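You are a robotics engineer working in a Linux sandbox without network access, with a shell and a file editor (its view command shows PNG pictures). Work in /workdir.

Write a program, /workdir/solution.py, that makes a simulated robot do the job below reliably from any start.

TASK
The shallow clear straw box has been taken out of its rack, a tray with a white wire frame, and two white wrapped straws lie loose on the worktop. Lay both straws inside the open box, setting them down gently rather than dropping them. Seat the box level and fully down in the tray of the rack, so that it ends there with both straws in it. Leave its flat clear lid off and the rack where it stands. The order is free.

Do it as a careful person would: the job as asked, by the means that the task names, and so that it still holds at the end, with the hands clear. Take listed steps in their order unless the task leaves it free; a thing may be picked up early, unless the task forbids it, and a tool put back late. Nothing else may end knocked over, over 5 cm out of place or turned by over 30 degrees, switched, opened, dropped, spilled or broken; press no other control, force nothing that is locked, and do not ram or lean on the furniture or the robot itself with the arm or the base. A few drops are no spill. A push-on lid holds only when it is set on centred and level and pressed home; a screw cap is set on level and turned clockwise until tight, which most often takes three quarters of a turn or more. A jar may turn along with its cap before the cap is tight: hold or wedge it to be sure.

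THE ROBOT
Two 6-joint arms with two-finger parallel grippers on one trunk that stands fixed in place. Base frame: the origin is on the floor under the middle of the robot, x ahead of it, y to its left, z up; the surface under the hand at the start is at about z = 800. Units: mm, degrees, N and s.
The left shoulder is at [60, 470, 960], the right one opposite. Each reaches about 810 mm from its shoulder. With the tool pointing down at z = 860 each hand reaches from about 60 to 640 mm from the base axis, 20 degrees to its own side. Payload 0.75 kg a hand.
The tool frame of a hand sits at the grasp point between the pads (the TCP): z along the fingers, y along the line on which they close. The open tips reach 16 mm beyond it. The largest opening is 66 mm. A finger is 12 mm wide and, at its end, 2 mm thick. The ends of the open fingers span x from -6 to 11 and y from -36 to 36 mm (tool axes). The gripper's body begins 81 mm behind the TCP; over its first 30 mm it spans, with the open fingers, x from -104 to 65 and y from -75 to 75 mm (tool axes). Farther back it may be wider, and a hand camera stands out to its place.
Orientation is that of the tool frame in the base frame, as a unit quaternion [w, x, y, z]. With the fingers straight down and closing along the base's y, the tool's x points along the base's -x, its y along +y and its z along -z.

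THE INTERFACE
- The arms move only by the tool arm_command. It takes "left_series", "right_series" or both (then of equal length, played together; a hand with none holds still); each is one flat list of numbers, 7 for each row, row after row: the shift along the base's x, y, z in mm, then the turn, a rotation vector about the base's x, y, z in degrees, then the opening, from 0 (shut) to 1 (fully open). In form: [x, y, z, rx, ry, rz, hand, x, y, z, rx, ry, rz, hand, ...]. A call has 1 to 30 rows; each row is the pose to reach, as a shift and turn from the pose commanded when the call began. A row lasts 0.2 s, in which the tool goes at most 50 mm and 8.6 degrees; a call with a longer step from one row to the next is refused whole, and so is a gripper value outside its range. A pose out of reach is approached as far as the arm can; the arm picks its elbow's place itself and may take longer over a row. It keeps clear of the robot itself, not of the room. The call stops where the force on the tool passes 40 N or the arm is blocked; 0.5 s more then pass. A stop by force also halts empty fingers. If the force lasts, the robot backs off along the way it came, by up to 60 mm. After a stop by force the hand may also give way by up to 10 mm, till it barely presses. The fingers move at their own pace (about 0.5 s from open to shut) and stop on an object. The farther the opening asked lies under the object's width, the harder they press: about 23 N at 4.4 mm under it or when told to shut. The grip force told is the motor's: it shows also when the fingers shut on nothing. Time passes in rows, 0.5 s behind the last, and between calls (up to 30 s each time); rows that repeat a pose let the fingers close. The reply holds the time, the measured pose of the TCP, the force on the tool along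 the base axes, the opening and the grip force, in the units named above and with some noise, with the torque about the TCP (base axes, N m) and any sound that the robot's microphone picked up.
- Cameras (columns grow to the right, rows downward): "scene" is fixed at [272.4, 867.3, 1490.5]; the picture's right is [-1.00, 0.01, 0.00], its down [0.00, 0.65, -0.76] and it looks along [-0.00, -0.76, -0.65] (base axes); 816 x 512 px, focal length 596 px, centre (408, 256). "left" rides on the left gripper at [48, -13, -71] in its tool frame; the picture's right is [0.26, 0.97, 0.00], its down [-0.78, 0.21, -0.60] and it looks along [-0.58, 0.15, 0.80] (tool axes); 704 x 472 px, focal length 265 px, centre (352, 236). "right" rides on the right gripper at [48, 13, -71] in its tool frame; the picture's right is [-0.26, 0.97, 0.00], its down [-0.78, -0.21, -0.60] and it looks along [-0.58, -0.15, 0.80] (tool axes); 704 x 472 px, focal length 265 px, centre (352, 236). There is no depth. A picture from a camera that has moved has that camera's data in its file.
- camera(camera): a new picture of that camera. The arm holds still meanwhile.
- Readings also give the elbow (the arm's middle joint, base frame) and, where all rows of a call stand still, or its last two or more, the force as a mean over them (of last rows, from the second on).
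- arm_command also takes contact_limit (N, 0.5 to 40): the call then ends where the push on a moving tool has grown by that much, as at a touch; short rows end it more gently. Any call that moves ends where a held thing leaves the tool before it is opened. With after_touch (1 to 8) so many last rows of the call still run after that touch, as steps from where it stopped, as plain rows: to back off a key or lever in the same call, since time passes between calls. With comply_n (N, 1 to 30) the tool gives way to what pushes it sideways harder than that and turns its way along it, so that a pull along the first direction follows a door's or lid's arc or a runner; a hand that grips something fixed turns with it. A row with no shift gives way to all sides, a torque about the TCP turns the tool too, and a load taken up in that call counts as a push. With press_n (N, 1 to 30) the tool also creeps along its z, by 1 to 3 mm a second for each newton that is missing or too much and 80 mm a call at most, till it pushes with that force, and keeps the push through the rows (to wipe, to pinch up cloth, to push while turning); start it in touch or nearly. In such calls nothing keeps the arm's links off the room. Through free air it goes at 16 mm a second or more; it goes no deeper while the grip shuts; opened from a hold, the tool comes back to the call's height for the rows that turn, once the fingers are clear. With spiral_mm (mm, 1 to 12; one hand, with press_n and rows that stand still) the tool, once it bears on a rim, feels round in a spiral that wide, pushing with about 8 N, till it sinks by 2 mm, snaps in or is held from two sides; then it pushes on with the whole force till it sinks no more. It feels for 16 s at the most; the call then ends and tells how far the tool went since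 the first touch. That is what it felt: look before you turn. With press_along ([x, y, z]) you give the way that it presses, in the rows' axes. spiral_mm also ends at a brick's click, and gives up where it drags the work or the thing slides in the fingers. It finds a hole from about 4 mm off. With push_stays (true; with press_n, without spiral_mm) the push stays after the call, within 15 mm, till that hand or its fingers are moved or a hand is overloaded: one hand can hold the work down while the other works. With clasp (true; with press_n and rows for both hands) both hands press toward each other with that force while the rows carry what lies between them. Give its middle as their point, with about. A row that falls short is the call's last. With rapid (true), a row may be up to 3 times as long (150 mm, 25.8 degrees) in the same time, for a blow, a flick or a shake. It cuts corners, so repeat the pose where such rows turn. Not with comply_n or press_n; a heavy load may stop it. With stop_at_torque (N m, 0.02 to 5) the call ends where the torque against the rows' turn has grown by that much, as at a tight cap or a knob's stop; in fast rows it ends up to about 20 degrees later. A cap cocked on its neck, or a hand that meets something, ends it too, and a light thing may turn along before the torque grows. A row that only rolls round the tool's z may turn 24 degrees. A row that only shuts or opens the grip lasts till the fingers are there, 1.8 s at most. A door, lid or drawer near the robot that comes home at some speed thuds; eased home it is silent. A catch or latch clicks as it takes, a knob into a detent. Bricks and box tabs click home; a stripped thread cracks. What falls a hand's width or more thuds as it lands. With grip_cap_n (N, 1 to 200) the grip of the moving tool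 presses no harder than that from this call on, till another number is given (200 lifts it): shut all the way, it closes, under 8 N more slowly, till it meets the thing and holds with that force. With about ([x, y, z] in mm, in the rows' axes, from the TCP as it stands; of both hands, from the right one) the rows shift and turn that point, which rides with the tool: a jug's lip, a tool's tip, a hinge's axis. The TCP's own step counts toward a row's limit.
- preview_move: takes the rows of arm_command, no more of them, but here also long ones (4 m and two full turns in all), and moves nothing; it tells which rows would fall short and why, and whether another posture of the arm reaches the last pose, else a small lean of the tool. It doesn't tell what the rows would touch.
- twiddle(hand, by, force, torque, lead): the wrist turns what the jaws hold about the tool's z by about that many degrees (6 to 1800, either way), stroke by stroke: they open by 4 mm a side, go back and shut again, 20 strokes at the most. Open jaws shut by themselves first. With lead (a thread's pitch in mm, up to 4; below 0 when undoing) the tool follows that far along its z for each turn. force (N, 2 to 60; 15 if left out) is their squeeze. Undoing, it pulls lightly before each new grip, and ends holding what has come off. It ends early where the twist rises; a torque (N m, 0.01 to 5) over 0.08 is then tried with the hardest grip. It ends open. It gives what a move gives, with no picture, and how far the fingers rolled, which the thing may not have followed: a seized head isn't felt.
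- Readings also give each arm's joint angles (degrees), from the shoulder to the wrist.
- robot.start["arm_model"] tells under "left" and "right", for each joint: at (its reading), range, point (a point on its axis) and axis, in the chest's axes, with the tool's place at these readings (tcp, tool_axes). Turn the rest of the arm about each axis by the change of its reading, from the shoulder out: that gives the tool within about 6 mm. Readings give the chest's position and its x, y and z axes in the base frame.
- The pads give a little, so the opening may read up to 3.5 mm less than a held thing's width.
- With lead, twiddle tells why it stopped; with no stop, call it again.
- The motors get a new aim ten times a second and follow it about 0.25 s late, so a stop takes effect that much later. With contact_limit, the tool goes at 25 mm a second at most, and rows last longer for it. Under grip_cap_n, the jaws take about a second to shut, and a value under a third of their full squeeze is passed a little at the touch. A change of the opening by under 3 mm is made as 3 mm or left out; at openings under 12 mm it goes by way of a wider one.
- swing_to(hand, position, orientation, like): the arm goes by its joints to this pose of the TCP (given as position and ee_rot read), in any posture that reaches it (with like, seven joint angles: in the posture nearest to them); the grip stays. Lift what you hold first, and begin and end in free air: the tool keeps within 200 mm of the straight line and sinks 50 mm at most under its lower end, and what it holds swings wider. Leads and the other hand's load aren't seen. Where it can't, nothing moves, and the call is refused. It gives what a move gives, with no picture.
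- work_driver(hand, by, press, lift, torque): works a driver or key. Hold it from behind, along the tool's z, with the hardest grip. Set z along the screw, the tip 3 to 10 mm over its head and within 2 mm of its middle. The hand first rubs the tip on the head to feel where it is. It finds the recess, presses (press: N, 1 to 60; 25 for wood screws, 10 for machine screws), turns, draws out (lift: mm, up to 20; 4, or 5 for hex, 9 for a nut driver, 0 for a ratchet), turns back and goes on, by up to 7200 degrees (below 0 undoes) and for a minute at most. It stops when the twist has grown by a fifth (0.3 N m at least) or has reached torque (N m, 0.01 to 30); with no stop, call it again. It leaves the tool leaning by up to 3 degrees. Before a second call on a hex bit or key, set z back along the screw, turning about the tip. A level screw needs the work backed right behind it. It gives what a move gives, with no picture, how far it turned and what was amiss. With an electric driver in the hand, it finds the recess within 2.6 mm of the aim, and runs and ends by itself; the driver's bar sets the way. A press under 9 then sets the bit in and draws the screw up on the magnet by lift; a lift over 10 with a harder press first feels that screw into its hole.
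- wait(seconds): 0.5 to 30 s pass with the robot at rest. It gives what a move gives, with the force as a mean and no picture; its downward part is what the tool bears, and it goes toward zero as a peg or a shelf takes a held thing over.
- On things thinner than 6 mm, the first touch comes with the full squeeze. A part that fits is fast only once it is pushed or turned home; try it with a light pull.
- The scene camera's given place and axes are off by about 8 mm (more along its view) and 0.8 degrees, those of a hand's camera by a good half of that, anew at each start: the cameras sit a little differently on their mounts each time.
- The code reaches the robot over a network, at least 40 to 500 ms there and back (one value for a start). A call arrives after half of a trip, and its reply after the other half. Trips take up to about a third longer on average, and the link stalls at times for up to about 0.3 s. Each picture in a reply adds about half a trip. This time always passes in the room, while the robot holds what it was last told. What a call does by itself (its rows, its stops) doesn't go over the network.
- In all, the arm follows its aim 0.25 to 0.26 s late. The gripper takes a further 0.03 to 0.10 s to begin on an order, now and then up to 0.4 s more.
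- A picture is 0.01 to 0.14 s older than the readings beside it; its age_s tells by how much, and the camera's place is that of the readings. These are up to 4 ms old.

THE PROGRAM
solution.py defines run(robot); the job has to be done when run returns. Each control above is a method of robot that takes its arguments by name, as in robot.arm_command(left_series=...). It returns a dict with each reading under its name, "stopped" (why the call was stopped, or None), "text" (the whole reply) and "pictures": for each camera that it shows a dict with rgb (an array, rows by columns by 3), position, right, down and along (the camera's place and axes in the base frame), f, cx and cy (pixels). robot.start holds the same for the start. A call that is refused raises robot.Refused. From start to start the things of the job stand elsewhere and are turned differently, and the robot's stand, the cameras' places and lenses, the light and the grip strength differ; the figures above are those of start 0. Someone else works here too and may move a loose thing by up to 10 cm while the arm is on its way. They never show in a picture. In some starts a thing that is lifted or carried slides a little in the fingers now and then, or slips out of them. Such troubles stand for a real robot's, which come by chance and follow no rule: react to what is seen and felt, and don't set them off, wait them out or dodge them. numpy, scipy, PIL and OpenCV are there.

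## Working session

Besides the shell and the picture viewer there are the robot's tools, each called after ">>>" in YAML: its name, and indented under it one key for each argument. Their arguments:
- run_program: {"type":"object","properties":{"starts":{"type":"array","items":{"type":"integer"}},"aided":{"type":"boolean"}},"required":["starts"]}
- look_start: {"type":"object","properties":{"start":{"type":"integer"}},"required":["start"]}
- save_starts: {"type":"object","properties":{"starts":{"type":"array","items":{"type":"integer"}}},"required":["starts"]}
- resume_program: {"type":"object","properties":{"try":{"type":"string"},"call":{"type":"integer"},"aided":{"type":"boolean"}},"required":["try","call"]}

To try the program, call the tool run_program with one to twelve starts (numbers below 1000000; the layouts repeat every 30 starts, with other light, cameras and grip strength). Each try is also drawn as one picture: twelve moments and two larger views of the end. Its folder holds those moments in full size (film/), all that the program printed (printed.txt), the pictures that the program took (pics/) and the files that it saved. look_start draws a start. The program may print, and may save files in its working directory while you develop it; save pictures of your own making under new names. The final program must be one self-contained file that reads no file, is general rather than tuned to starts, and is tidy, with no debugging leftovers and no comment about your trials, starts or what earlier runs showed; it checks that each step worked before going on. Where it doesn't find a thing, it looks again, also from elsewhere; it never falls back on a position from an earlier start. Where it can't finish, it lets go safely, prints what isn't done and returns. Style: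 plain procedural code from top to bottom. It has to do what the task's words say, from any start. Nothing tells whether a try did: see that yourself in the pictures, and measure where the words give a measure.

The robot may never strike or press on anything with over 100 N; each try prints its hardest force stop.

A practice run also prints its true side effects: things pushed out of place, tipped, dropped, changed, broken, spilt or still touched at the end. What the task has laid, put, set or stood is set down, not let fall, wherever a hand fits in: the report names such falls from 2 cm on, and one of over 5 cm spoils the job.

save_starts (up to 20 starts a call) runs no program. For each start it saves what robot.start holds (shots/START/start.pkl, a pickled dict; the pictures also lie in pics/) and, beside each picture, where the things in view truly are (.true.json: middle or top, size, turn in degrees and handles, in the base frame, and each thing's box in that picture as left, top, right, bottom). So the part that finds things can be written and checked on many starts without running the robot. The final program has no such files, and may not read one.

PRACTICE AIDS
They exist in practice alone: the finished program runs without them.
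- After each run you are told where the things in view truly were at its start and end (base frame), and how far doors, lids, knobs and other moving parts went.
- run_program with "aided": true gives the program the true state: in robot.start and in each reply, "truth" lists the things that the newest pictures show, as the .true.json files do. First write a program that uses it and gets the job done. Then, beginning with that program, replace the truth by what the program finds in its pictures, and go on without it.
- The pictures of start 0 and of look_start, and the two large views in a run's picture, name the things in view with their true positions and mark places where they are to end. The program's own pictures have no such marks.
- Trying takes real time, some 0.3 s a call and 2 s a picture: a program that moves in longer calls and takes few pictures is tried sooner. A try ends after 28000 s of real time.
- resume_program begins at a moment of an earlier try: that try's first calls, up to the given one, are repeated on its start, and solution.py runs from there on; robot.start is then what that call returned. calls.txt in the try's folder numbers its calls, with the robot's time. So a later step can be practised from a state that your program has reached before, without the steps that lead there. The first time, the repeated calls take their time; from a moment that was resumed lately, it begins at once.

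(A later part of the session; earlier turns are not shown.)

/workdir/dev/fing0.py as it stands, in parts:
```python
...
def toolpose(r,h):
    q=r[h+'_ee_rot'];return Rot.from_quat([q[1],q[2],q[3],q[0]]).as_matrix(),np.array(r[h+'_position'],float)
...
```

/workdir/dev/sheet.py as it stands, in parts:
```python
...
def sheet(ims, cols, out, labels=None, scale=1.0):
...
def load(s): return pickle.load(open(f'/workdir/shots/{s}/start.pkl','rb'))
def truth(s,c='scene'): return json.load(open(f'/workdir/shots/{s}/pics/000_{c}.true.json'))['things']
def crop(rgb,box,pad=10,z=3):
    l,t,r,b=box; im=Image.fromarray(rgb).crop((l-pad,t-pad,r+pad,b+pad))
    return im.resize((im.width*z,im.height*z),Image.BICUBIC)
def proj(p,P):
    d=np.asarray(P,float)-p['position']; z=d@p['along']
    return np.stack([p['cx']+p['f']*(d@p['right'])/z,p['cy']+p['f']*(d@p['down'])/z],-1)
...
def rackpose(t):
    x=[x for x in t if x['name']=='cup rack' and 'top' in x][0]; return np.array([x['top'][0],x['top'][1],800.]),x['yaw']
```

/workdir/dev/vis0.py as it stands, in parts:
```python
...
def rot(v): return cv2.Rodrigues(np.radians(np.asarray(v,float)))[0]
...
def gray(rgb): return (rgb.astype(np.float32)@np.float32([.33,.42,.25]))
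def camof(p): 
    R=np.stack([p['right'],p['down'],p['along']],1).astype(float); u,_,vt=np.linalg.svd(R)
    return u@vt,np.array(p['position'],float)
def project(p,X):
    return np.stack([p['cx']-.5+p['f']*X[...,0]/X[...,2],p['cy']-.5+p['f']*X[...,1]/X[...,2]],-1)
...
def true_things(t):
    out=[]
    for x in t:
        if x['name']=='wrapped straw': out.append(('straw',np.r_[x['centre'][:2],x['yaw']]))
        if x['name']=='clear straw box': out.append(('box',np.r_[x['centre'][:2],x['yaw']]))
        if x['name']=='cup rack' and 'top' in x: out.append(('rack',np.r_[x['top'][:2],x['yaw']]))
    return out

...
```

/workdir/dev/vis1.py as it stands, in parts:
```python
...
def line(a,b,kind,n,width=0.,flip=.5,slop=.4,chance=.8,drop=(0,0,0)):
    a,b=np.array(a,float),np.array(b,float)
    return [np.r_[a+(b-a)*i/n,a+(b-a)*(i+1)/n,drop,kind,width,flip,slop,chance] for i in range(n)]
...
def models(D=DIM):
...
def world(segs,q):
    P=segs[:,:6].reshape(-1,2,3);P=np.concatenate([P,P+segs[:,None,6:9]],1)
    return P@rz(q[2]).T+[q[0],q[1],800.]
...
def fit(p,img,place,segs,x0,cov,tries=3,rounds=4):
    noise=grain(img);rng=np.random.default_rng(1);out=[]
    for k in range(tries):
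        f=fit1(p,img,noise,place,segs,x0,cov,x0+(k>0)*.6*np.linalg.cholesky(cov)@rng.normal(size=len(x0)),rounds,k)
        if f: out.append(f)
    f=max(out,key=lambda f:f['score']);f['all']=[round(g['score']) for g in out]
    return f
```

```bash
cd /workdir; export OMP_NUM_THREADS=1 OPENBLAS_NUM_THREADS=1; cat > dev/kin.py <<'E'
import numpy as np
from scipy.spatial.transform import Rotation as Rot
SH={'left':np.array([60,470,960.]),'right':np.array([60,-470,960.])}
UP,FORE,HAND=305.94,300.,199.7
def Ry(a): return Rot.from_euler('y',a,degrees=True).as_matrix()
def Rz(a): return Rot.from_euler('z',a,degrees=True).as_matrix()
def ik(h,t,R):
    w=t-R[:,2]*HAND-SH[h];r=np.hypot(w[0],w[1]);d=np.hypot(r,w[2])
    a=np.degrees(np.arctan2(w[1],w[0]))
    b=np.degrees(np.arctan2(r,w[2])-np.arccos(np.clip((UP**2+d*d-FORE**2)/(2*UP*d),-1,1)))
    c=np.degrees(np.arccos(np.clip((d*d-UP**2-FORE**2)/(2*UP*FORE),-1,1)))
    M=(Rz(a)@Ry(b+c)).T@R
    return np.array([a,b,c,*np.degrees([np.arctan2(M[1,2],M[0,2]),np.arccos(M[2,2]),np.arctan2(M[2,1],-M[2,0])])])
def fk(h,q):
    A=Rz(q[0])@Ry(q[1]);B=A@Ry(q[2]);C=B@Rz(q[3]);Dm=C@Ry(q[4]);R=Dm@Rz(q[5])
    e=SH[h]+A[:,2]*UP;w=e+B[:,2]*FORE;t=w+R[:,2]*HAND
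    return t,R,np.array([[0,0,1],A[:,1],A[:,1],B[:,2],C[:,1],R[:,2]]),np.array([SH[h],SH[h],e,w,w,w])
E
cat > dev/st1.py <<'E'
import sys; sys.path.insert(0,'dev')
import pickle
from kin import *
np.set_printoptions(suppress=True,linewidth=220,precision=2)
def pose(r,h):
    q=r[h+'_ee_rot'];return np.array(r[h+'_position'],float),Rot.from_quat([q[1],q[2],q[3],q[0]]).as_matrix()
def rows(path,h='left'):
    L=pickle.load(open(path,'rb'));t,R=pose(L[0][1],h);out=[]
    for tag,r in L[1:]:
        if tag[0]!='cmd' or tag[1]!=h: continue
        t=t+tag[2];R=Rot.from_rotvec(tag[3],degrees=True).as_matrix()@R
        tm,Rm=pose(r,h);qm=ik(h,tm,Rm);qc=ik(h,t,R);_,_,ax,pt=fk(h,qm)
        tau=np.array([np.cross(a,tm-p)@r[h+'_ft_force']/1000+a@r[h+'_wrist_torque'] for a,p in zip(ax,pt)])
        out.append((qc,qm,tau,tm-t,tag[4],tag[5],np.array(r[h+'_joint angles'])))
    return out
if __name__=='__main__':
  o=rows(sys.argv[1]);prev=o[0]
  for v in o[:60]:
    print('dcmd',v[0]-prev[0],'dq',v[1]-prev[1],'e',v[0]-v[1],'tau',v[2],v[4],v[5]);prev=v
  print(o[5][1],o[5][6])
E
python dev/st1.py runs/007_start7/log.pkl
```

```text
dcmd [0. 0. 0. 0. 0. 0.] dq [0. 0. 0. 0. 0. 0.] e [ 0.47  1.38 -0.03 -0.01 -0.78  0.82] tau [-0.45 -2.06 -2.06 -0.34 -0.05 -0.05] 8 0
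dcmd [ 0.  0.  0. -0.  0.  0.] dq [ 0.06  0.07  0.23 -0.   -0.29  0.06] e [ 0.41  1.32 -0.26 -0.01 -0.48  0.75] tau [-0.18 -2.12 -2.09 -0.16 -0.03 -0.06] 1 3
dcmd [-0.28  0.64 -0.05 -0.12 -0.45 -0.62] dq [-0.01  0.52  0.03  0.   -0.55 -0.01] e [ 0.13  1.44 -0.34 -0.13 -0.38  0.14] tau [ 0.27 -1.94 -1.76  0.09  0.12 -0.  ] 1 0
dcmd [0. 0. 0. 0. 0. 0.] dq [-0.01 -0.03  0.16  0.   -0.14 -0.01] e [ 0.14  1.47 -0.51 -0.13 -0.25  0.16] tau [ 0.39 -1.85 -1.78  0.15  0.05 -0.03] 1 4
dcmd [-0.32 -0.42  3.56 -0.4  -2.68  0.86] dq [-0.1   0.05  3.53 -0.72 -2.76  0.71] e [-0.07  0.99 -0.47  0.19 -0.17  0.31] tau [ 0.45 -1.28 -3.11  0.31 -1.09  0.01] 1 0
dcmd [ 0.04  0.24  0.29  0.36 -0.95  0.3 ] dq [-0.07  0.02  0.17  0.4  -0.64  0.2 ] e [ 0.04  1.22 -0.35  0.15 -0.47  0.41] tau [ 0.47 -1.98 -2.81  0.04 -0.55 -0.07] 1 0
dcmd [ 0.69 -2.28  1.08  0.02  1.18  0.06] dq [ 0.51 -0.73  1.15  0.02  0.31  0.5 ] e [ 0.22 -0.33 -0.42  0.15  0.4  -0.02] tau [-0.29  0.03 -4.79 -0.25 -3.5  -0.02] 1 0
dcmd [-3.41 -0.52 -1.89  2.21  0.04 -3.64] dq [-2.82 -0.25 -1.36  1.91  0.63 -3.27] e [-0.37 -0.61 -0.94  0.44 -0.19 -0.39] tau [ 0.26  3.    2.1   0.   -0.34 -0.03] 1 0
dcmd [ 0.3   1.03 -1.05 -1.72  1.86 -0.01] dq [-0.06 -0.09 -0.71 -1.16  1.3  -0.19] e [-0.02  0.51 -1.28 -0.12  0.36 -0.22] tau [0.25 2.1  3.57 0.25 0.95 0.04] 1 0
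dcmd [ 0.63 -5.47  2.35  0.83  1.72  8.7 ] dq [ 0.7  -4.39  1.31  0.34  2.01  8.61] e [-0.09 -0.57 -0.24  0.37  0.08 -0.13] tau [-0.4  -0.14 -4.75 -0.32 -3.39 -0.07] 2 0
dcmd [ 0.37  1.35 -1.35 -1.13  1.7  -4.79] dq [ 0.28 -0.2  -0.08 -0.9   1.24 -4.62] e [-0.01  0.98 -1.51  0.15  0.54 -0.3 ] tau [-0.01  1.7   3.73  0.18  1.2   0.09] 1 2
dcmd [0. 0. 0. 0. 0. 0.] dq [ 0.01  0.03 -0.12  0.    0.09  0.01] e [-0.01  0.95 -1.39  0.15  0.45 -0.3 ] tau [-0.27  1.31  2.96 -0.    0.91  0.06] 1 4
dcmd [-0.22  0.65 -2.41  0.88  0.89 -6.74] dq [ 0.05  0.24 -2.54  0.53  1.2  -6.46] e [-0.27  1.36 -1.26  0.5   0.14 -0.58] tau [ 0.    0.99  4.68 -0.18  2.2  -0.07] 1 0
dcmd [  2.09   9.76 -13.32  -1.26   4.88   4.7 ] dq [  1.82   9.83 -12.96  -0.75   4.5    4.04] e [-0.01  1.3  -1.62 -0.02  0.52  0.08] tau [-0.27  1.44  5.28  0.04  2.64  0.05] 2 0
dcmd [-0.   -0.17  0.88  0.19 -0.93  1.54] dq [ 0.16  0.19 -0.2  -0.19 -0.12  1.59] e [-0.17  0.94 -0.54  0.37 -0.29  0.03] tau [-0.44 -1.2  -0.77 -0.29  0.41 -0.02] 1 0
dcmd [-0.17 -0.83 -0.08  0.09  0.79 -1.4 ] dq [-0.14  0.01  0.01  0.21  0.28 -1.01] e [-0.2   0.1  -0.63  0.25  0.23 -0.36] tau [ 0.38 -1.12 -3.58  0.09 -1.63  0.02] 1 2
dcmd [ 0.49  0.06 -0.55 -0.03  0.53  1.02] dq [ 0.26 -0.07  0.14  0.03  0.09  0.59] e [ 0.04  0.23 -1.32  0.19  0.66  0.07] tau [ 0.1   2.06  3.05 -0.15  0.78 -0.12] 1 0
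dcmd [ 0.15 -1.45  0.81  0.34  0.22 -0.28] dq [ 0.2  -0.04 -0.06  0.24  0.56 -0.11] e [-0.01 -1.18 -0.45  0.29  0.33 -0.1 ] tau [-0.28  1.4  -1.94 -0.29 -2.37 -0.02] 1 0
dcmd [ 0.45 -0.7   0.95 -0.25  0.06  1.42] dq [ 0.46 -0.82  0.7  -0.15  0.15  1.2 ] e [-0.02 -1.06 -0.19  0.19  0.24  0.12] tau [-0.28 -0.41 -5.3  -0.   -3.56  0.02] 1 0
dcmd [0. 0. 0. 0. 0. 0.] dq [ 0.07 -0.09  0.12 -0.07  0.06  0.32] e [-0.1  -0.97 -0.32  0.25  0.18 -0.2 ] tau [-0.4   0.19 -3.98 -0.14 -2.93 -0.02] 1 4
dcmd [-1.13  2.12 -2.92 -0.31  1.17 -2.75] dq [-0.87  0.15 -2.13 -0.16  1.01 -2.43] e [-0.36  1.   -1.1   0.1   0.34 -0.52] tau [0.2  1.23 5.07 0.24 2.59 0.04] 1 2
dcmd [ 1.57 -0.84  1.92 -0.52 -0.32  3.62] dq [ 1.27 -0.05  1.13 -0.43 -0.1   3.  ] e [-0.05  0.2  -0.32  0.01  0.12  0.11] tau [-0.11 -1.36 -3.43  0.05 -1.43  0.02] 1 0
dcmd [ 0.63 -0.56  0.04  1.58 -1.71  2.38] dq [ 0.71 -0.04  0.1   0.97 -1.37  2.49] e [-0.13 -0.32 -0.38  0.62 -0.22  0.  ] tau [ 0.07  0.06 -1.81 -0.13 -0.96 -0.06] 1 0
dcmd [-3.76 -0.93  1.36  2.   -2.35 -8.25] dq [-3.6  -0.49  1.45  2.17 -2.84 -8.  ] e [-0.28 -0.76 -0.48  0.44  0.28 -0.25] tau [ 0.03  0.16 -4.08 -0.01 -2.71 -0.01] 1 0
dcmd [ 2.37  0.7  -1.06 -2.83  3.49  1.27] dq [ 2.06 -0.01 -0.38 -2.49  3.05  1.05] e [ 0.03 -0.05 -1.16  0.1   0.71 -0.03] tau [-0.33  2.25  3.4  -0.06  0.88  0.  ] 1 0
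dcmd [-1.56  0.83  0.2  -0.08 -0.91  5.23] dq [-1.37  0.02 -0.11 -0.1  -0.14  4.96] e [-0.16  0.77 -0.85  0.12 -0.06  0.23] tau [ 0.04  0.86  3.87  0.06  2.48 -0.03] 1 0
dcmd [ 0.08 -0.03 -0.43  0.27  0.1  -3.1 ] dq [ 0.08 -0.03 -0.05 -0.05 -0.24 -2.43] e [-0.16  0.77 -1.23  0.45  0.28 -0.44] tau [-0.21  1.39  4.68 -0.22  2.5  -0.03] 1 0
dcmd [0. 0. 0. 0. 0. 0.] dq [ 0.01  0.06 -0.16  0.    0.1   0.01] e [-0.17  0.72 -1.07  0.45  0.18 -0.45] tau [-0.1   1.28  4.4  -0.1   2.38  0.02] 1 4
dcmd [ -4.41  23.07 -25.15  -0.11   2.21  55.08] dq [ -3.96  23.4  -25.57  -0.44   2.91  55.2 ] e [-0.62  0.39 -0.64  0.78 -0.52 -0.57] tau [0.07 1.18 4.69 0.19 3.36 0.03] 8 0
dcmd [0. 0. 0. 0. 0. 0.] dq [-0.06  0.05 -0.06  0.05 -0.21  0.09] e [-0.56  0.34 -0.58  0.73 -0.32 -0.65] tau [ 0.11 -0.22  0.98  0.13  1.16 -0.03] 1 3
dcmd [  0.5   10.82 -14.5    0.63   6.41  -4.78] dq [  0.22  10.46 -13.6    0.49   5.84  -4.75] e [-0.28  0.7  -1.47  0.86  0.25 -0.69] tau [-0.48  2.6   6.91 -0.27  4.77 -0.03] 2 2
dcmd [0. 0. 0. 0. 0. 0.] dq [ 0.01  0.06 -0.15  0.    0.09  0.01] e [-0.29  0.64 -1.32  0.86  0.16 -0.7 ] tau [ 0.03  2.13  5.89 -0.04  4.11  0.04] 1 4
dcmd [ 2.3  -6.93 12.6  -0.72 -8.64  7.71] dq [ 2.27 -4.68 11.92 -0.61 -8.42  7.58] e [-0.26 -1.61 -0.64  0.76 -0.07 -0.57] tau [ 0.11 -0.58 -6.34  0.1  -4.69 -0.02] 1 2
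dcmd [ 0.18  0.05 -0.64  0.08  0.79 -0.32] dq [ 0.21  0.   -0.25  0.03  0.83 -0.06] e [-0.29 -1.56 -1.03  0.81 -0.11 -0.83] tau [-0.53  3.92  2.77 -0.09  0.19  0.05] 1 2
dcmd [  3.75  -5.89  11.14  -2.6  -10.18   6.15] dq [ 3.66 -5.85 10.28 -2.4  -9.5   5.85] e [-0.19 -1.6  -0.17  0.6  -0.79 -0.53] tau [ 0.43 -0.26 -5.44  0.11 -3.81  0.04] 1 0
dcmd [ -2.38   5.96 -10.71   3.01  10.72  -5.57] dq [-2.01  3.29 -9.14  2.42  9.54 -5.04] e [-0.57  1.07 -1.74  1.19  0.39 -1.06] tau [-0.28  2.2   5.91 -0.15  3.64 -0.  ] 1 0
dcmd [ 0.37 -1.98  1.07 -0.44 -0.18  4.3 ] dq [ 0.12  0.28 -0.04 -0.15  0.46  3.85] e [-0.31 -1.19 -0.63  0.89 -0.25 -0.61] tau [ 0.09 -1.15 -5.52  0.12 -3.77  0.01] 1 2
dcmd [ 1.87 -1.95 -0.28 -0.51  1.3   3.03] dq [ 1.94 -1.23 -0.23 -0.49  1.35  2.88] e [-0.38 -1.91 -0.68  0.88 -0.3  -0.46] tau [-0.29  2.58 -0.72  0.04 -1.83 -0.01] 1 2
dcmd [ 0.09 -0.48  0.75 -0.24 -0.89 -2.67] dq [ 0.2  -0.34  0.03 -0.34 -0.31 -1.97] e [-0.49 -2.05  0.04  0.97 -0.88 -1.16] tau [-0.36 -0.74 -5.43 -0.09 -3.86  0.04] 1 0
dcmd [0. 0. 0. 0. 0. 0.] dq [ 0.   -0.02 -0.03  0.    0.05 -0.  ] e [-0.49 -2.03  0.06  0.97 -0.92 -1.16] tau [ 0.1   0.47 -4.15  0.12 -3.44  0.04] 1 4
dcmd [-0.68  0.22 -1.78  0.75  3.1  -1.08] dq [-0.55 -0.11 -0.55  0.56  2.07 -1.24] e [-0.62 -1.7  -1.17  1.16  0.1  -1.  ] tau [ 0.61  3.73  1.33  0.14 -0.92  0.  ] 1 0
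dcmd [-2.01  2.62 -6.68  0.15  4.43 -3.67] dq [-2.06  0.34 -6.7   0.27  4.5  -4.07] e [-0.57  0.58 -1.15  1.04  0.03 -0.6 ] tau [ 0.6   2.37  6.86  0.17  4.54 -0.01] 1 2
dcmd [ -2.79   5.52 -12.77  -0.95   4.86   1.17] dq [ -2.89   5.31 -12.32  -0.66   4.67   0.59] e [-0.46  0.8  -1.6   0.75  0.23 -0.02] tau [-0.43  2.91  6.95  0.04  5.11 -0.03] 2 0
dcmd [-0.25  1.75 -3.21  0.69  3.1  -3.37] dq [-0.36  1.84 -3.42  0.57  3.04 -2.84] e [-0.36  0.71 -1.4   0.87  0.29 -0.55] tau [-0.06  1.98  5.28 -0.07  4.23  0.04] 1 2
dcmd [-0.2  -0.57  1.04  0.03 -0.4  -0.63] dq [-0.13  0.02 -0.01 -0.   -0.01 -0.49] e [-0.43  0.12 -0.35  0.9  -0.1  -0.68] tau [-0.03 -0.55  0.16 -0.08  0.42  0.04] 1 0
dcmd [ 0.26  0.25 -0.45 -0.18 -0.16  4.52] dq [ 0.04  0.04  0.1  -0.02  0.01  4.05] e [-0.21  0.34 -0.9   0.74 -0.27 -0.22] tau [-0.34  0.52  2.55  0.03  2.34 -0.03] 1 0
dcmd [ 0.   -0.25  0.45 -0.   -0.43 -4.52] dq [ 0.01 -0.02  0.03 -0.   -0.05 -4.  ] e [-0.21  0.11 -0.48  0.74 -0.65 -0.73] tau [-0.4   1.13  3.78  0.01  3.37  0.05] 1 0
dcmd [0. 0. 0. 0. 0. 0.] dq [-0.    0.04 -0.08  0.    0.03 -0.16] e [-0.21  0.06 -0.4   0.74 -0.69 -0.58] tau [0.09 1.45 3.74 0.19 3.13 0.03] 1 4
dcmd [ 0.88 -1.13  2.05  0.45  0.5   0.4 ] dq [ 1.03  0.17  2.27 -0.06 -0.35  0.03] e [-0.36 -1.24 -0.63  1.25  0.16 -0.21] tau [-0.35 -1.53 -5.66 -0.28 -4.98  0.01] 1 0
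dcmd [-2.73  4.47 -6.21  1.86  6.28  3.91] dq [-2.67  2.38 -4.98  2.12  5.8   3.81] e [-0.42  0.85 -1.85  0.99  0.64 -0.1 ] tau [ 0.01  3.96  7.5  -0.17  5.46 -0.02] 2 0
dcmd [ -0.74 -10.31  16.58  -2.22 -12.2   -8.99] dq [ -0.62  -7.59  15.12  -2.26 -11.28  -8.42] e [-0.53 -1.87 -0.4   1.03 -0.28 -0.67] tau [ 0.43 -1.17 -6.63  0.25 -5.16  0.03] 2 2
dcmd [-0.46 -5.07 11.63 -0.35 -9.86 -5.53] dq [-0.48 -5.04 11.13  0.07 -9.72 -5.36] e [-0.51 -1.9   0.1   0.61 -0.43 -0.84] tau [ 0.4  -0.37 -5.78  0.28 -4.37  0.08] 1 0
dcmd [ 1.24  0.47 -1.84  0.33  4.74  6.98] dq [ 1.02 -0.28 -0.22 -0.1   3.78  6.54] e [-0.29 -1.14 -1.53  1.05  0.53 -0.4 ] tau [-0.41  3.72  3.17 -0.2   0.55 -0.05] 1 2
dcmd [  4.1   10.26 -13.66   2.21   8.47  10.74] dq [  3.99   8.47 -13.75   2.31   8.93  10.18] e [-0.18  0.65 -1.44  0.95  0.07  0.16] tau [-0.11  2.83  6.68 -0.26  4.47 -0.09] 2 0
dcmd [  0.45  -2.81  11.47  -3.06 -15.59  -4.54] dq [  0.44   0.06   9.82  -2.91 -14.43  -3.7 ] e [-0.17 -2.21  0.21  0.79 -1.09 -0.68] tau [-0.52 -0.54 -6.16 -0.07 -4.73  0.09] 2 0
dcmd [0. 0. 0. 0. 0. 0.] dq [ 0.06 -0.34  0.57 -0.19 -0.6   0.23] e [-0.23 -1.87 -0.36  0.98 -0.49 -0.91] tau [-0.07 -0.78 -5.82  0.04 -4.26  0.08] 1 4
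dcmd [  -1.55  -52.65   56.82    1.09   -1.38 -101.03] dq [  -2.03  -53.82   55.9     2.48   -1.58 -102.1 ] e [ 0.25 -0.7   0.56 -0.41 -0.3   0.16] tau [ 0.23 -0.26 -4.39  0.08 -3.12 -0.04] 13 0
dcmd [ 0.  0.  0. -0.  0. -0.] dq [-0.11 -0.31  0.35  0.06  0.06 -0.35] e [ 0.36 -0.39  0.2  -0.46 -0.35  0.51] tau [ 0.31 -0.21 -4.22  0.09 -2.43 -0.05] 1 3
dcmd [-10.58   3.79   1.81   7.43  -5.11 -15.51] dq [-10.7    2.12   1.92   7.54  -4.63 -15.74] e [ 0.49  1.28  0.1  -0.58 -0.83  0.74] tau [ 0.14 -1.74 -1.9   0.11  0.32 -0.05] 2 2
dcmd [0. 0. 0. 0. 0. 0.] dq [-0.   -0.02  0.11  0.   -0.09  0.13] e [ 0.49  1.3  -0.01 -0.58 -0.73  0.61] tau [ 0.14 -1.05 -1.05  0.11  0.39 -0.  ] 1 4
[-37.78  17.19 102.17  -0.31  60.43 -37.06] [ 37.7   6.    0.  113.4   0.4  60.4  36.9]
```

```bash
cd /workdir; export OMP_NUM_THREADS=1 OPENBLAS_NUM_THREADS=1; cat > dev/st2.py <<'E'
import sys; sys.path.insert(0,'dev')
from st1 import *
for s in (7,12,3):
  o=rows(f'runs/007_start{s}/log.pkl')
  qc=np.array([v[0] for v in o]);qm=np.array([v[1] for v in o]);e=qc-qm
  for c in range(3):
    a,b=28*c+2,28*c+28
    dq=qm[a:b]-qm[a-1:b-1];dc=qc[a:b]-qc[a-1:b-1];E=e[a:b];out=[]
    for j in range(6):
        up=E[(dq[:,j]>.3)&(dc[:,j]>.3),j];dn=E[(dq[:,j]<-.3)&(dc[:,j]<-.3),j]
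        out.append(((up.mean()-dn.mean())/2,(up.mean()+dn.mean())/2,np.r_[up-up.mean(),dn-dn.mean()].std()))
    out=np.array(out);print(s,c,'w',out[:,0],'b',out[:,1],'sd',out[:,2],qm[a].round())
E
python dev/st2.py; ls runs/007_start7/pics; python - <<'E'
import sys;sys.path.insert(0,'dev')
from sheet import *
L=pickle.load(open('runs/007_start7/log.pkl','rb'))
ims=[]
for s in (7,12,3):
    L=pickle.load(open(f'runs/007_start{s}/log.pkl','rb'))
    for t,r in L[1:]:
        if 'scene' in r['pictures']:
            p=r['pictures']['scene'];u,v=proj(p,np.array(r['left_position'])+[0,0,110]).astype(int)
            ims.append(crop(p['rgb'],(u-130,v-130,u+130,v+130),0,1))
sheet(ims,6,'dev/v.png')
E
```

```text
7 0 w [0.14 1.03 0.44 0.18 0.29 0.24] b [-0.15  0.34 -0.79  0.24  0.1  -0.16] sd [0.1  0.22 0.17 0.12 0.22 0.12] [-38.  17.  98.   0.  64. -38.]
7 1 w [0.13 1.29 0.61 0.1  0.39 0.24] b [-0.39 -0.53 -0.87  0.9  -0.2  -0.55] sd [0.07 0.16 0.28 0.13 0.3  0.22] [-42.  54.  48.  -0.  81.  13.]
7 2 w [0.19 0.73 0.51 0.25 0.29 0.13] b [ 0.4   0.59 -0.46 -0.61 -0.26  0.63] sd [0.23 0.16 0.15 0.2  0.18 0.29] [-51.  -1. 116.   8.  65. -97.]
12 0 w [0.23 1.11 0.56 0.15 0.25 0.24] b [-0.12  0.11 -0.94  0.23  0.35 -0.18] sd [0.1  0.1  0.2  0.16 0.27 0.2 ] [-37.  17.  99.  -0.  64. -37.]
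12 1 w [0.15 1.28 0.47 0.1  0.31 0.31] b [-0.28 -0.65 -1.05  0.73  0.23 -0.44] sd [0.06 0.11 0.25 0.09 0.25 0.21] [-43.  45.  61.  -1.  74.  15.]
12 2 w [0.16 0.76 0.37 0.17 0.21 0.18] b [ 0.41  0.37 -0.25 -0.6  -0.35  0.54] sd [0.13 0.12 0.12 0.09 0.16 0.22] [-41.  -4. 114.   1.  70. -82.]
3 0 w [0.09 1.   0.43 0.19 0.22 0.17] b [-0.07  0.15 -0.49  0.01  0.03 -0.01] sd [0.14 0.15 0.24 0.16 0.22 0.25] [-36.  18.  99.  -1.  65. -34.]
3 1 w [0.15 1.41 0.73 0.13 0.37 0.16] b [-0.39 -0.72 -0.31  0.99 -0.29 -0.61] sd [0.06 0.15 0.2  0.12 0.2  0.2 ] [-42.  44.  62.  -1.  74.  18.]
3 2 w [0.16 0.89 0.58 0.11 0.32 0.12] b [ 0.59  0.32  0.19 -0.83 -0.79  0.87] sd [0.22 0.28 0.19 0.12 0.22 0.29] [-41.  -8. 117.   1.  72. -73.]
000_left.json
000_left.png
000_right.json
000_right.png
000_scene.json
000_scene.png
106_scene.json
106_scene.png
108_scene.json
108_scene.png
110_scene.json
110_scene.png
112_scene.json
112_scene.png
114_scene.json
114_scene.png
116_scene.json
116_scene.png
```

View /workdir/dev/v.png

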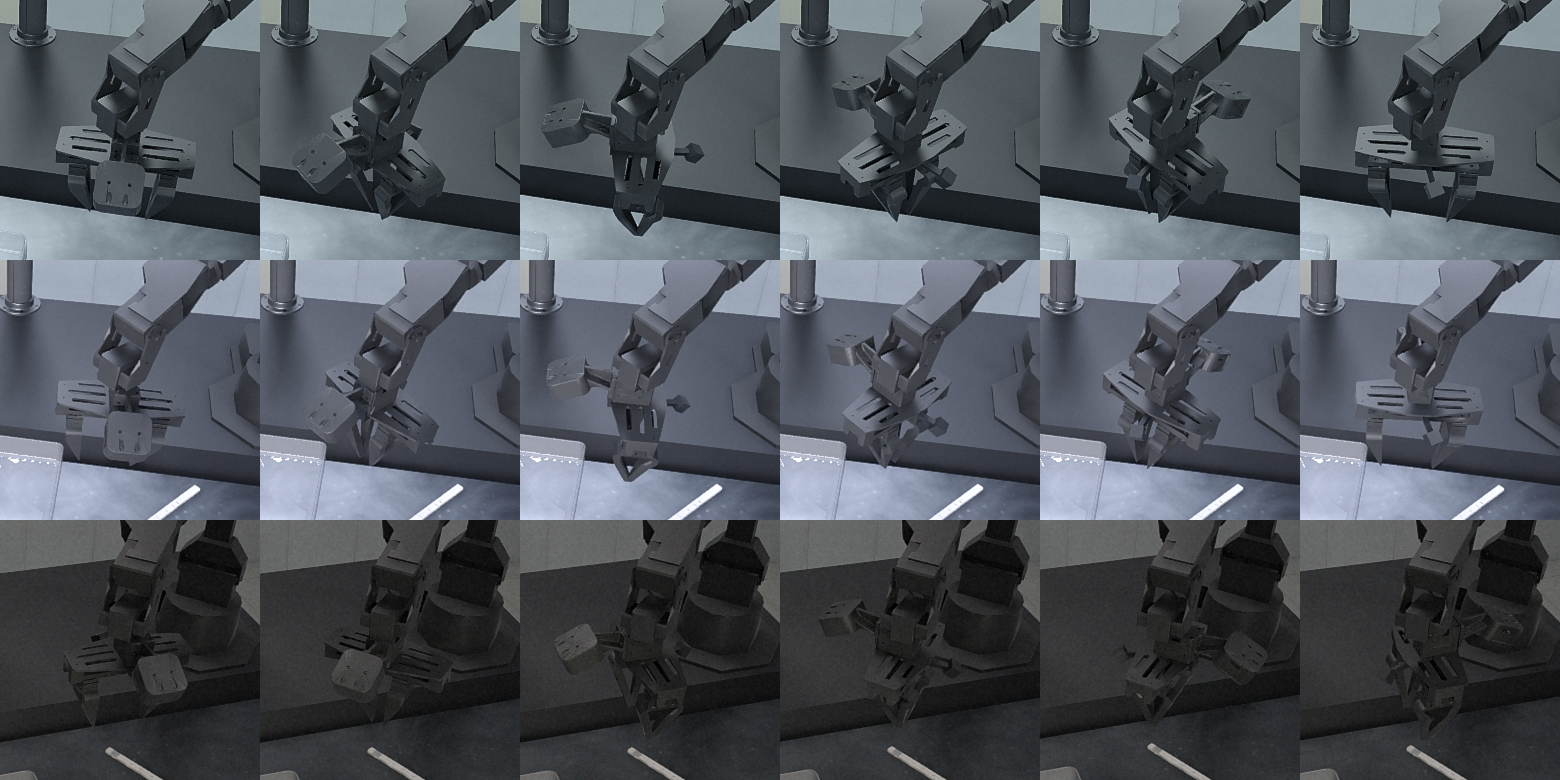

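```bash
cd /workdir; export OMP_NUM_THREADS=1 OPENBLAS_NUM_THREADS=1; cat > dev/gr1.py <<'E'
import sys; sys.path.insert(0,'dev')
from hand0 import *
import vis1,kin
from vis1 import models,world,fit
D=pickle.load(open('dev/D.pkl','rb'));M=models(D)
OFF={12:[1.24,-.97,.46,-4.24,-.46,-1.77],7:[1.16,1.02,-1.37,-1.29,2.89,1.86]}
ims=[]
B=[(-33,33,-75,75,-106,-81),(-104,-20,-24,24,-145,-95),(-26,26,-28,28,-222,-106),(20,65,-28,2,-95,-62)]
for s in (12,7):
    L=pickle.load(open(f'runs/007_start{s}/log.pkl','rb'));T=true_things(L[0][1]['truth'])
    p=L[0][1]['pictures']['scene'];R0,c0=camof(p)
    W=np.vstack([world(M[k],q) for k,q in T])
    f=fit(p,gray(p['rgb']),lambda x:(W-c0-x[:3])@(rot(x[3:6])@R0),np.vstack([M[k] for k,q in T]),np.zeros(6),np.diag([8,8,8,.6,.6,.6])**2,2)
    Rc,cc=rot(f['x'][3:])@R0,c0+f['x'][:3]
    for k,(t,r) in enumerate([v for v in L[1:] if 'scene' in v[1]['pictures']]):
        if k not in (0,2,5): continue
        Rt,t=toolpose(r,'left');q=kin.ik('left',t,Rt)+OFF[s];t,Rt,ax,pt=kin.fk('left',q)
        pj=lambda X:project(p,(X-cc)@Rc)
        u,v=pj(t+[0,0,140]).astype(int);Z=2
        im=np.array(crop(r['pictures']['scene']['rgb'],(u-130,v-160,u+130,v+120),0,Z));im=(255*(im/255.)**.6).astype(np.uint8)
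        def box(b,R,t,col):
            C=np.array([[b[i],b[2+j],b[4+k]] for i in (0,1) for j in (0,1) for k in (0,1)])@R.T+t
            uv=(pj(C)-[u-130,v-160]+.5)*Z
            for i in range(8):
                for j in (1,2,4):
                    if i&j==0: cv2.line(im,tuple(uv[i].astype(int)),tuple(uv[i|j].astype(int)),col,1,cv2.LINE_AA)
        for b,col in zip(B,[(255,0,0),(0,255,0),(255,255,0),(0,255,255)]): box(b,Rt,t,col)
        A=kin.Rz(q[0])@kin.Ry(q[1]+q[2])
        box((-24,24,-28,28,-300,15),A,pt[3],(255,0,255))
        ims.append(im)
sheet(ims,3,'dev/v.png')
E
python dev/gr1.py
```

```text
(no output)
```

View /workdir/dev/v.png

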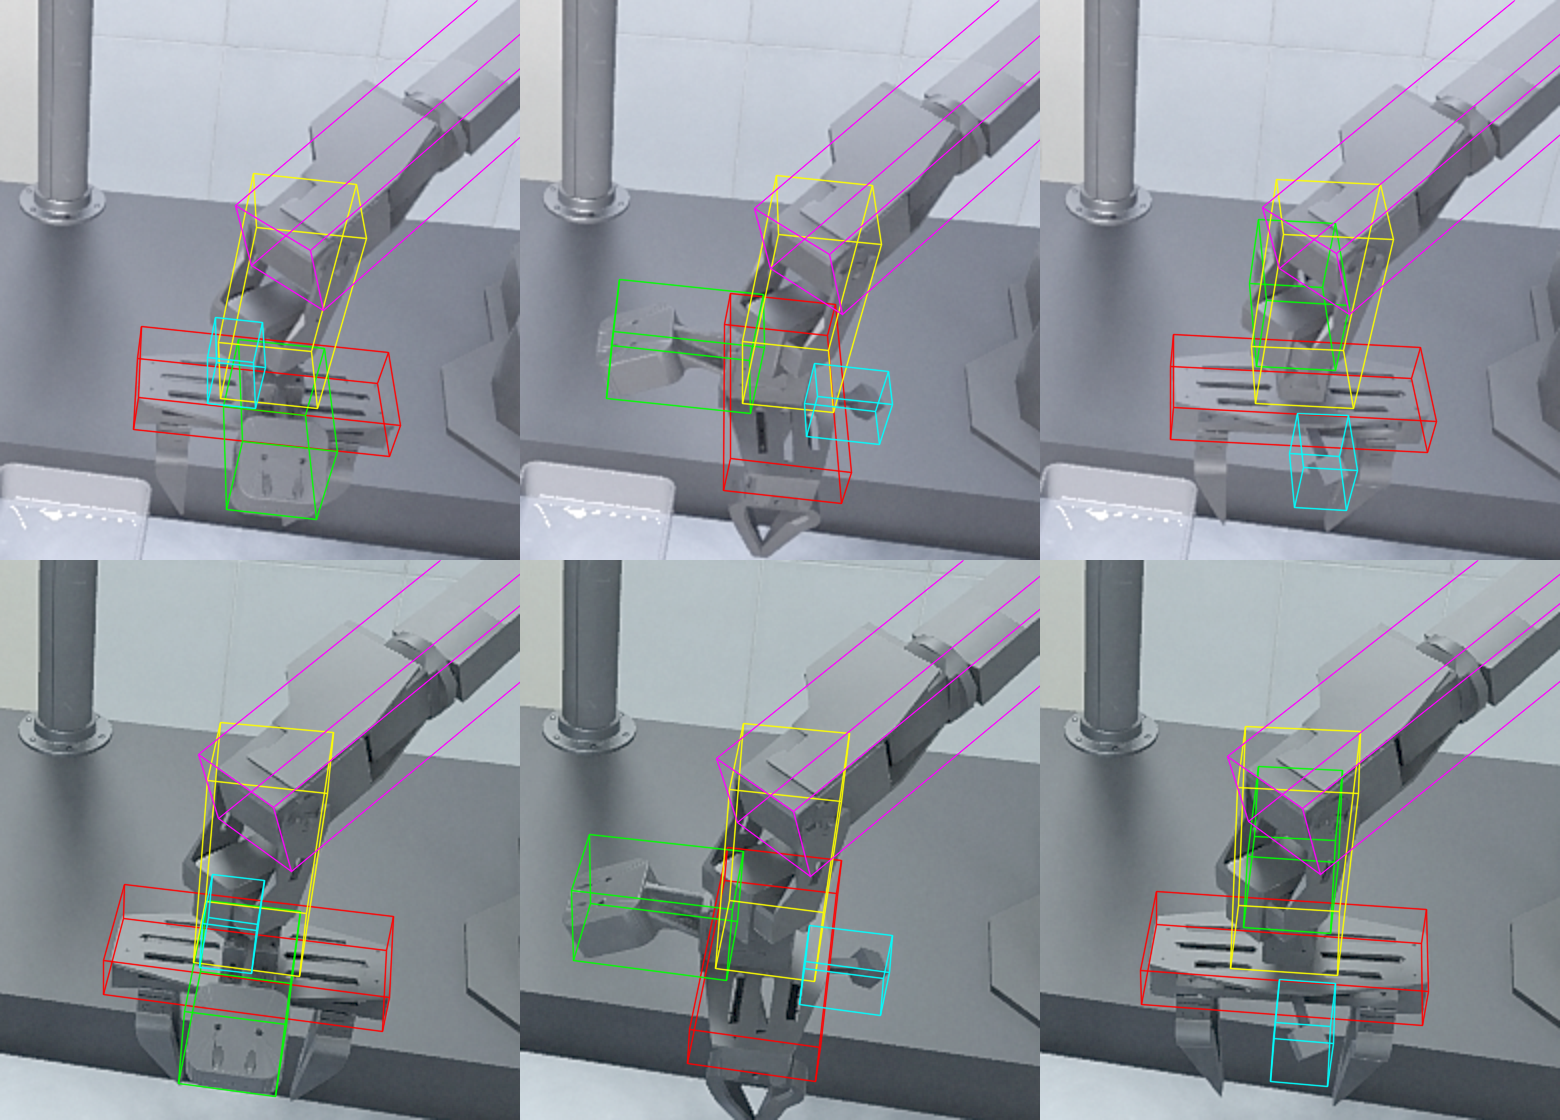

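```bash
cd /workdir; python - <<'E'
import sys;sys.path.insert(0,'dev')
from sheet import *
for s in range(30):
    T=truth(s);o=[]
    c,y=rackpose(T);o.append('rack %4d %4d %4d'%(c[0],c[1],y))
    for n in ('clear straw box','wrapped straw'):
        for t in T:
            if t['name']==n:o.append('%s %4d %4d %4d'%(n[-3:],t['centre'][0],t['centre'][1],t['yaw']))
    for t in T:
        if 'colander' in t['name'] or 'lid' in t['name'] or 'turntable tray' in t['name']: o.append('%s %d %d'%(t['name'][-4:],*t.get('centre',t.get('top'))[:2]))
    print(s,' | '.join(o),load(s)['pictures']['scene']['position'].round().astype(int))
print([(t['name'],t.get('centre'),t.get('size')) for t in truth(0)])
E
sed -n 70,150p dev/vis0.py | grep -n "def true_things" -A12; sed -n 70,150p dev/vis0.py | grep -n "def draw" -A16
```

```text
0 rack  443  -75 -100 | box  450  151 -177 | raw  271  240  -58 | raw  439  387 -169 [ 272  867 1490]
1 rack  425 -230  -96 | box  435  -68   91 | raw  376  146  175 | raw  439  173   17 [ 904  186 1542]
2 rack  341 -212 -172 | box  400   40  -90 | raw  290  150  101 | raw  342  316  -27 [ 537 -654 1435]
3 rack  400 -134 -104 | box  400   40  -90 | raw  420  160   71 | raw  332  272  120 | tray 691 478 [ 931 -120 1494]
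4 rack  335 -210  -92 | box  409    2   87 | raw  397  148  -86 | raw  281  244  117 [ 806 -344 1492]
5 rack  330 -274   94 | box  281  -46 -171 | raw  381  107   88 | raw  319  189   52 [ 753 -487 1486]
6 rack  470 -150   90 | box  359   39   80 | raw  458  175   87 | raw  472  308  -18 [ 764  332 1690]
7 rack  361 -114   91 | box  400   40  -90 | raw  434  146   90 | raw  317  299 -167 [ 920  209 1492]
8 rack  470 -100   90 | box  380  102   17 | raw  496  260 -105 | raw  379  298    5 [ 719  436 1651]
9 rack  385 -136 -100 | box  443   60   98 | raw  259  136  162 | raw  371  264  -97 [ 798 -176 1581]
10 rack  402 -165  -93 | box  381   19   91 | raw  464  200   93 | raw  400  170  -90 |  lid 638 478 [ 718 -532 1909]
11 rack  412 -165  -89 | box  377   24  104 | raw  316  134   85 | raw  384  248  173 |  lid 638 528 [-300  486 1396]
12 rack  420 -100   90 | box  295   79  -90 | raw  439  191 -101 | raw  289  296 -130 [ 939  178 1491]
13 rack  430 -145  -84 | box  436   64  -90 | raw  299  230  122 | raw  455  300 -114 [1012  118 1438]
14 rack  446 -154  -93 | box  294   37   70 | raw  414  156  -83 | raw  392  351  -96 [ 996 -222 1408]
15 rack  343 -292   93 | box  289  -94 -100 | raw  348   89 -108 | raw  413  234  -77 [ 952   44 1465]
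16 rack  321 -206  100 | box  368   22   81 | raw  396  267  105 | raw  389  200  -95 [ 989  -31 1380]
17 rack  378 -124   92 | box  447   50   98 | raw  448  250   20 | raw  309  256  -59 |  lid 638 528 [ 852   44 1579]
18 rack  349 -148 -163 | box  396   50   90 | raw  421  180 -130 | raw  488  303  -56 [ 786 -792 1653]
19 rack  310 -218  153 | box  324    7   87 | raw  449  152  -69 | raw  336  337  160 [1004  102 1491]
20 rack  300 -198   14 | box  389   52  -89 | raw  277  164   70 | raw  355  251 -117 |  lid 638 528 [ 877  214 1468]
21 rack  420 -150   90 | box  321   13   84 | raw  322  140  -97 | raw  378  285 -125 |  lid 638 528 [-151  382 1619]
22 rack  311 -147  -92 | box  447   41   77 | raw  390  150  -90 | raw  415  228  130 [ 575  416 1608]
23 rack  396 -152   84 | box  456   65  -87 | raw  390  150  -90 | raw  287  203   70 [ 783  110 1609]
24 rack  394 -235 -175 | box  342  -17  -97 | raw  366  163  -84 | raw  477  273  -15 [ 890 -246 1565]
25 rack  337 -119   87 | box  431   62  -88 | raw  363  185  -90 | raw  370  352  -15 [ 405 1041 1705]
26 rack  324 -138  174 | box  311   85  113 | raw  319  307   87 | raw  287  244   92 |  lid 638 578 [ 719 -487 1379]
27 rack  420 -150   90 | box  303   16   84 | raw  459  180   94 | raw  340  348  158 [ 864 -127 1606]
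28 rack  350 -117 -171 | box  424  114  106 | raw  302  305 -157 | raw  442  286  138 |  lid 638 578 [ 725 -354 1531]
29 rack  420 -100   90 | box  437   83   79 | raw  300  236  -81 | raw  426  290  -78 [ 997   89 1405]
[('wrapped straw', [271.0, 240.0, 803.0], [12.0, 158.0, 6.0]), ('clear straw box', [450.0, 151.0, 820.0], [120.0, 178.0, 40.0]), ('wrapped straw', [439.0, 387.0, 803.0], [12.0, 158.0, 6.0]), ('cup rack', None, [142.0, 188.0]), ('cup rack', [464.0, -79.0, 904.0], [154.0, 244.0, 208.0]), ('bottle cap', [616.0, 491.0, 917.0], [46.0, 46.0, 18.0]), ('bottle cap', [671.0, 449.0, 954.0], [51.0, 51.0, 72.0])]
54:def true_things(t):
55-    out=[]
56-    for x in t:
57-        if x['name']=='wrapped straw': out.append(('straw',np.r_[x['centre'][:2],x['yaw']]))
58-        if x['name']=='clear straw box': out.append(('box',np.r_[x['centre'][:2],x['yaw']]))
59-        if x['name']=='cup rack' and 'top' in x: out.append(('rack',np.r_[x['top'][:2],x['yaw']]))
60-    return out
61-
62-def resid(p,X,f):
63-    uv=project(p,X[f['idx']]);t=uv[:,1]-uv[:,0];n=np.stack([t[:,1],-t[:,0]],1)/np.linalg.norm(t,axis=1)[:,None]
64-    return ((f['pts']-uv[:,0])*n).sum(1)
65-def bundle(D,names,sd,items,build,sig=.5,iters=4):
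66-    """items: dict(p,f,place(model,x),x,x0,cov); build(D)->model"""
32:def draw(p,X,f=None,z=2,box=None):
33-    im=cv2.resize(p['rgb'],None,fx=z,fy=z,interpolation=cv2.INTER_CUBIC).copy()
34-    ok=(X[...,2]>15).all(1)
35-    uv=(project(p,X)+.5)*z-.5
36-    for i,(a,b) in enumerate(uv):
37-        if not ok[i] or np.abs(uv[i]).max()>5000: continue
38-        c=(0,255,0) if f is not None and i in f['idx'] else (255,0,0)
39-        a,b=a+(b-a)*.3,a+(b-a)*.7
40-        cv2.line(im,tuple((a*16).astype(int)),tuple((b*16).astype(int)),c,1,cv2.LINE_AA,4)
41-    if box is not None: im=im[max(0,box[1]*z):box[3]*z,max(0,box[0]*z):box[2]*z]
42-    return im
43-DIM=dict(bx=59.,by=88.,bz=39.5,br=14.,fx=57.,fy=86.,fr=12.,tx=76.,ty=99.,tz=20.,tr=20.,px=-67.,p1=-14.,p2=88.,top=201.,k0=-66.,k4=136.,kx=-4.,barx=-67.,sl=79.,sw=6.,sz=5.)
44-def models(D=DIM):
45-    box=np.array(loop(D['bx'],D['by'],D['br'],D['bz'],RIDGE,2.)+loop(D['fx'],D['fy'],D['fr'],1.,STEP,0.,.4,corners=False))
46-    rack=loop(D['tx'],D['ty'],D['tr'],D['tz'],STEP,0.,.4)
47-    for y in (D['p1'],D['p2']): rack+=line([D['px'],y,30],[D['px'],y,D['top']-10],ROD,6.,32)
48-    rack+=line([D['barx'],D['k0']+18,D['top']],[D['barx'],D['k4']-18,D['top']],ROD,7.5,32)
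```

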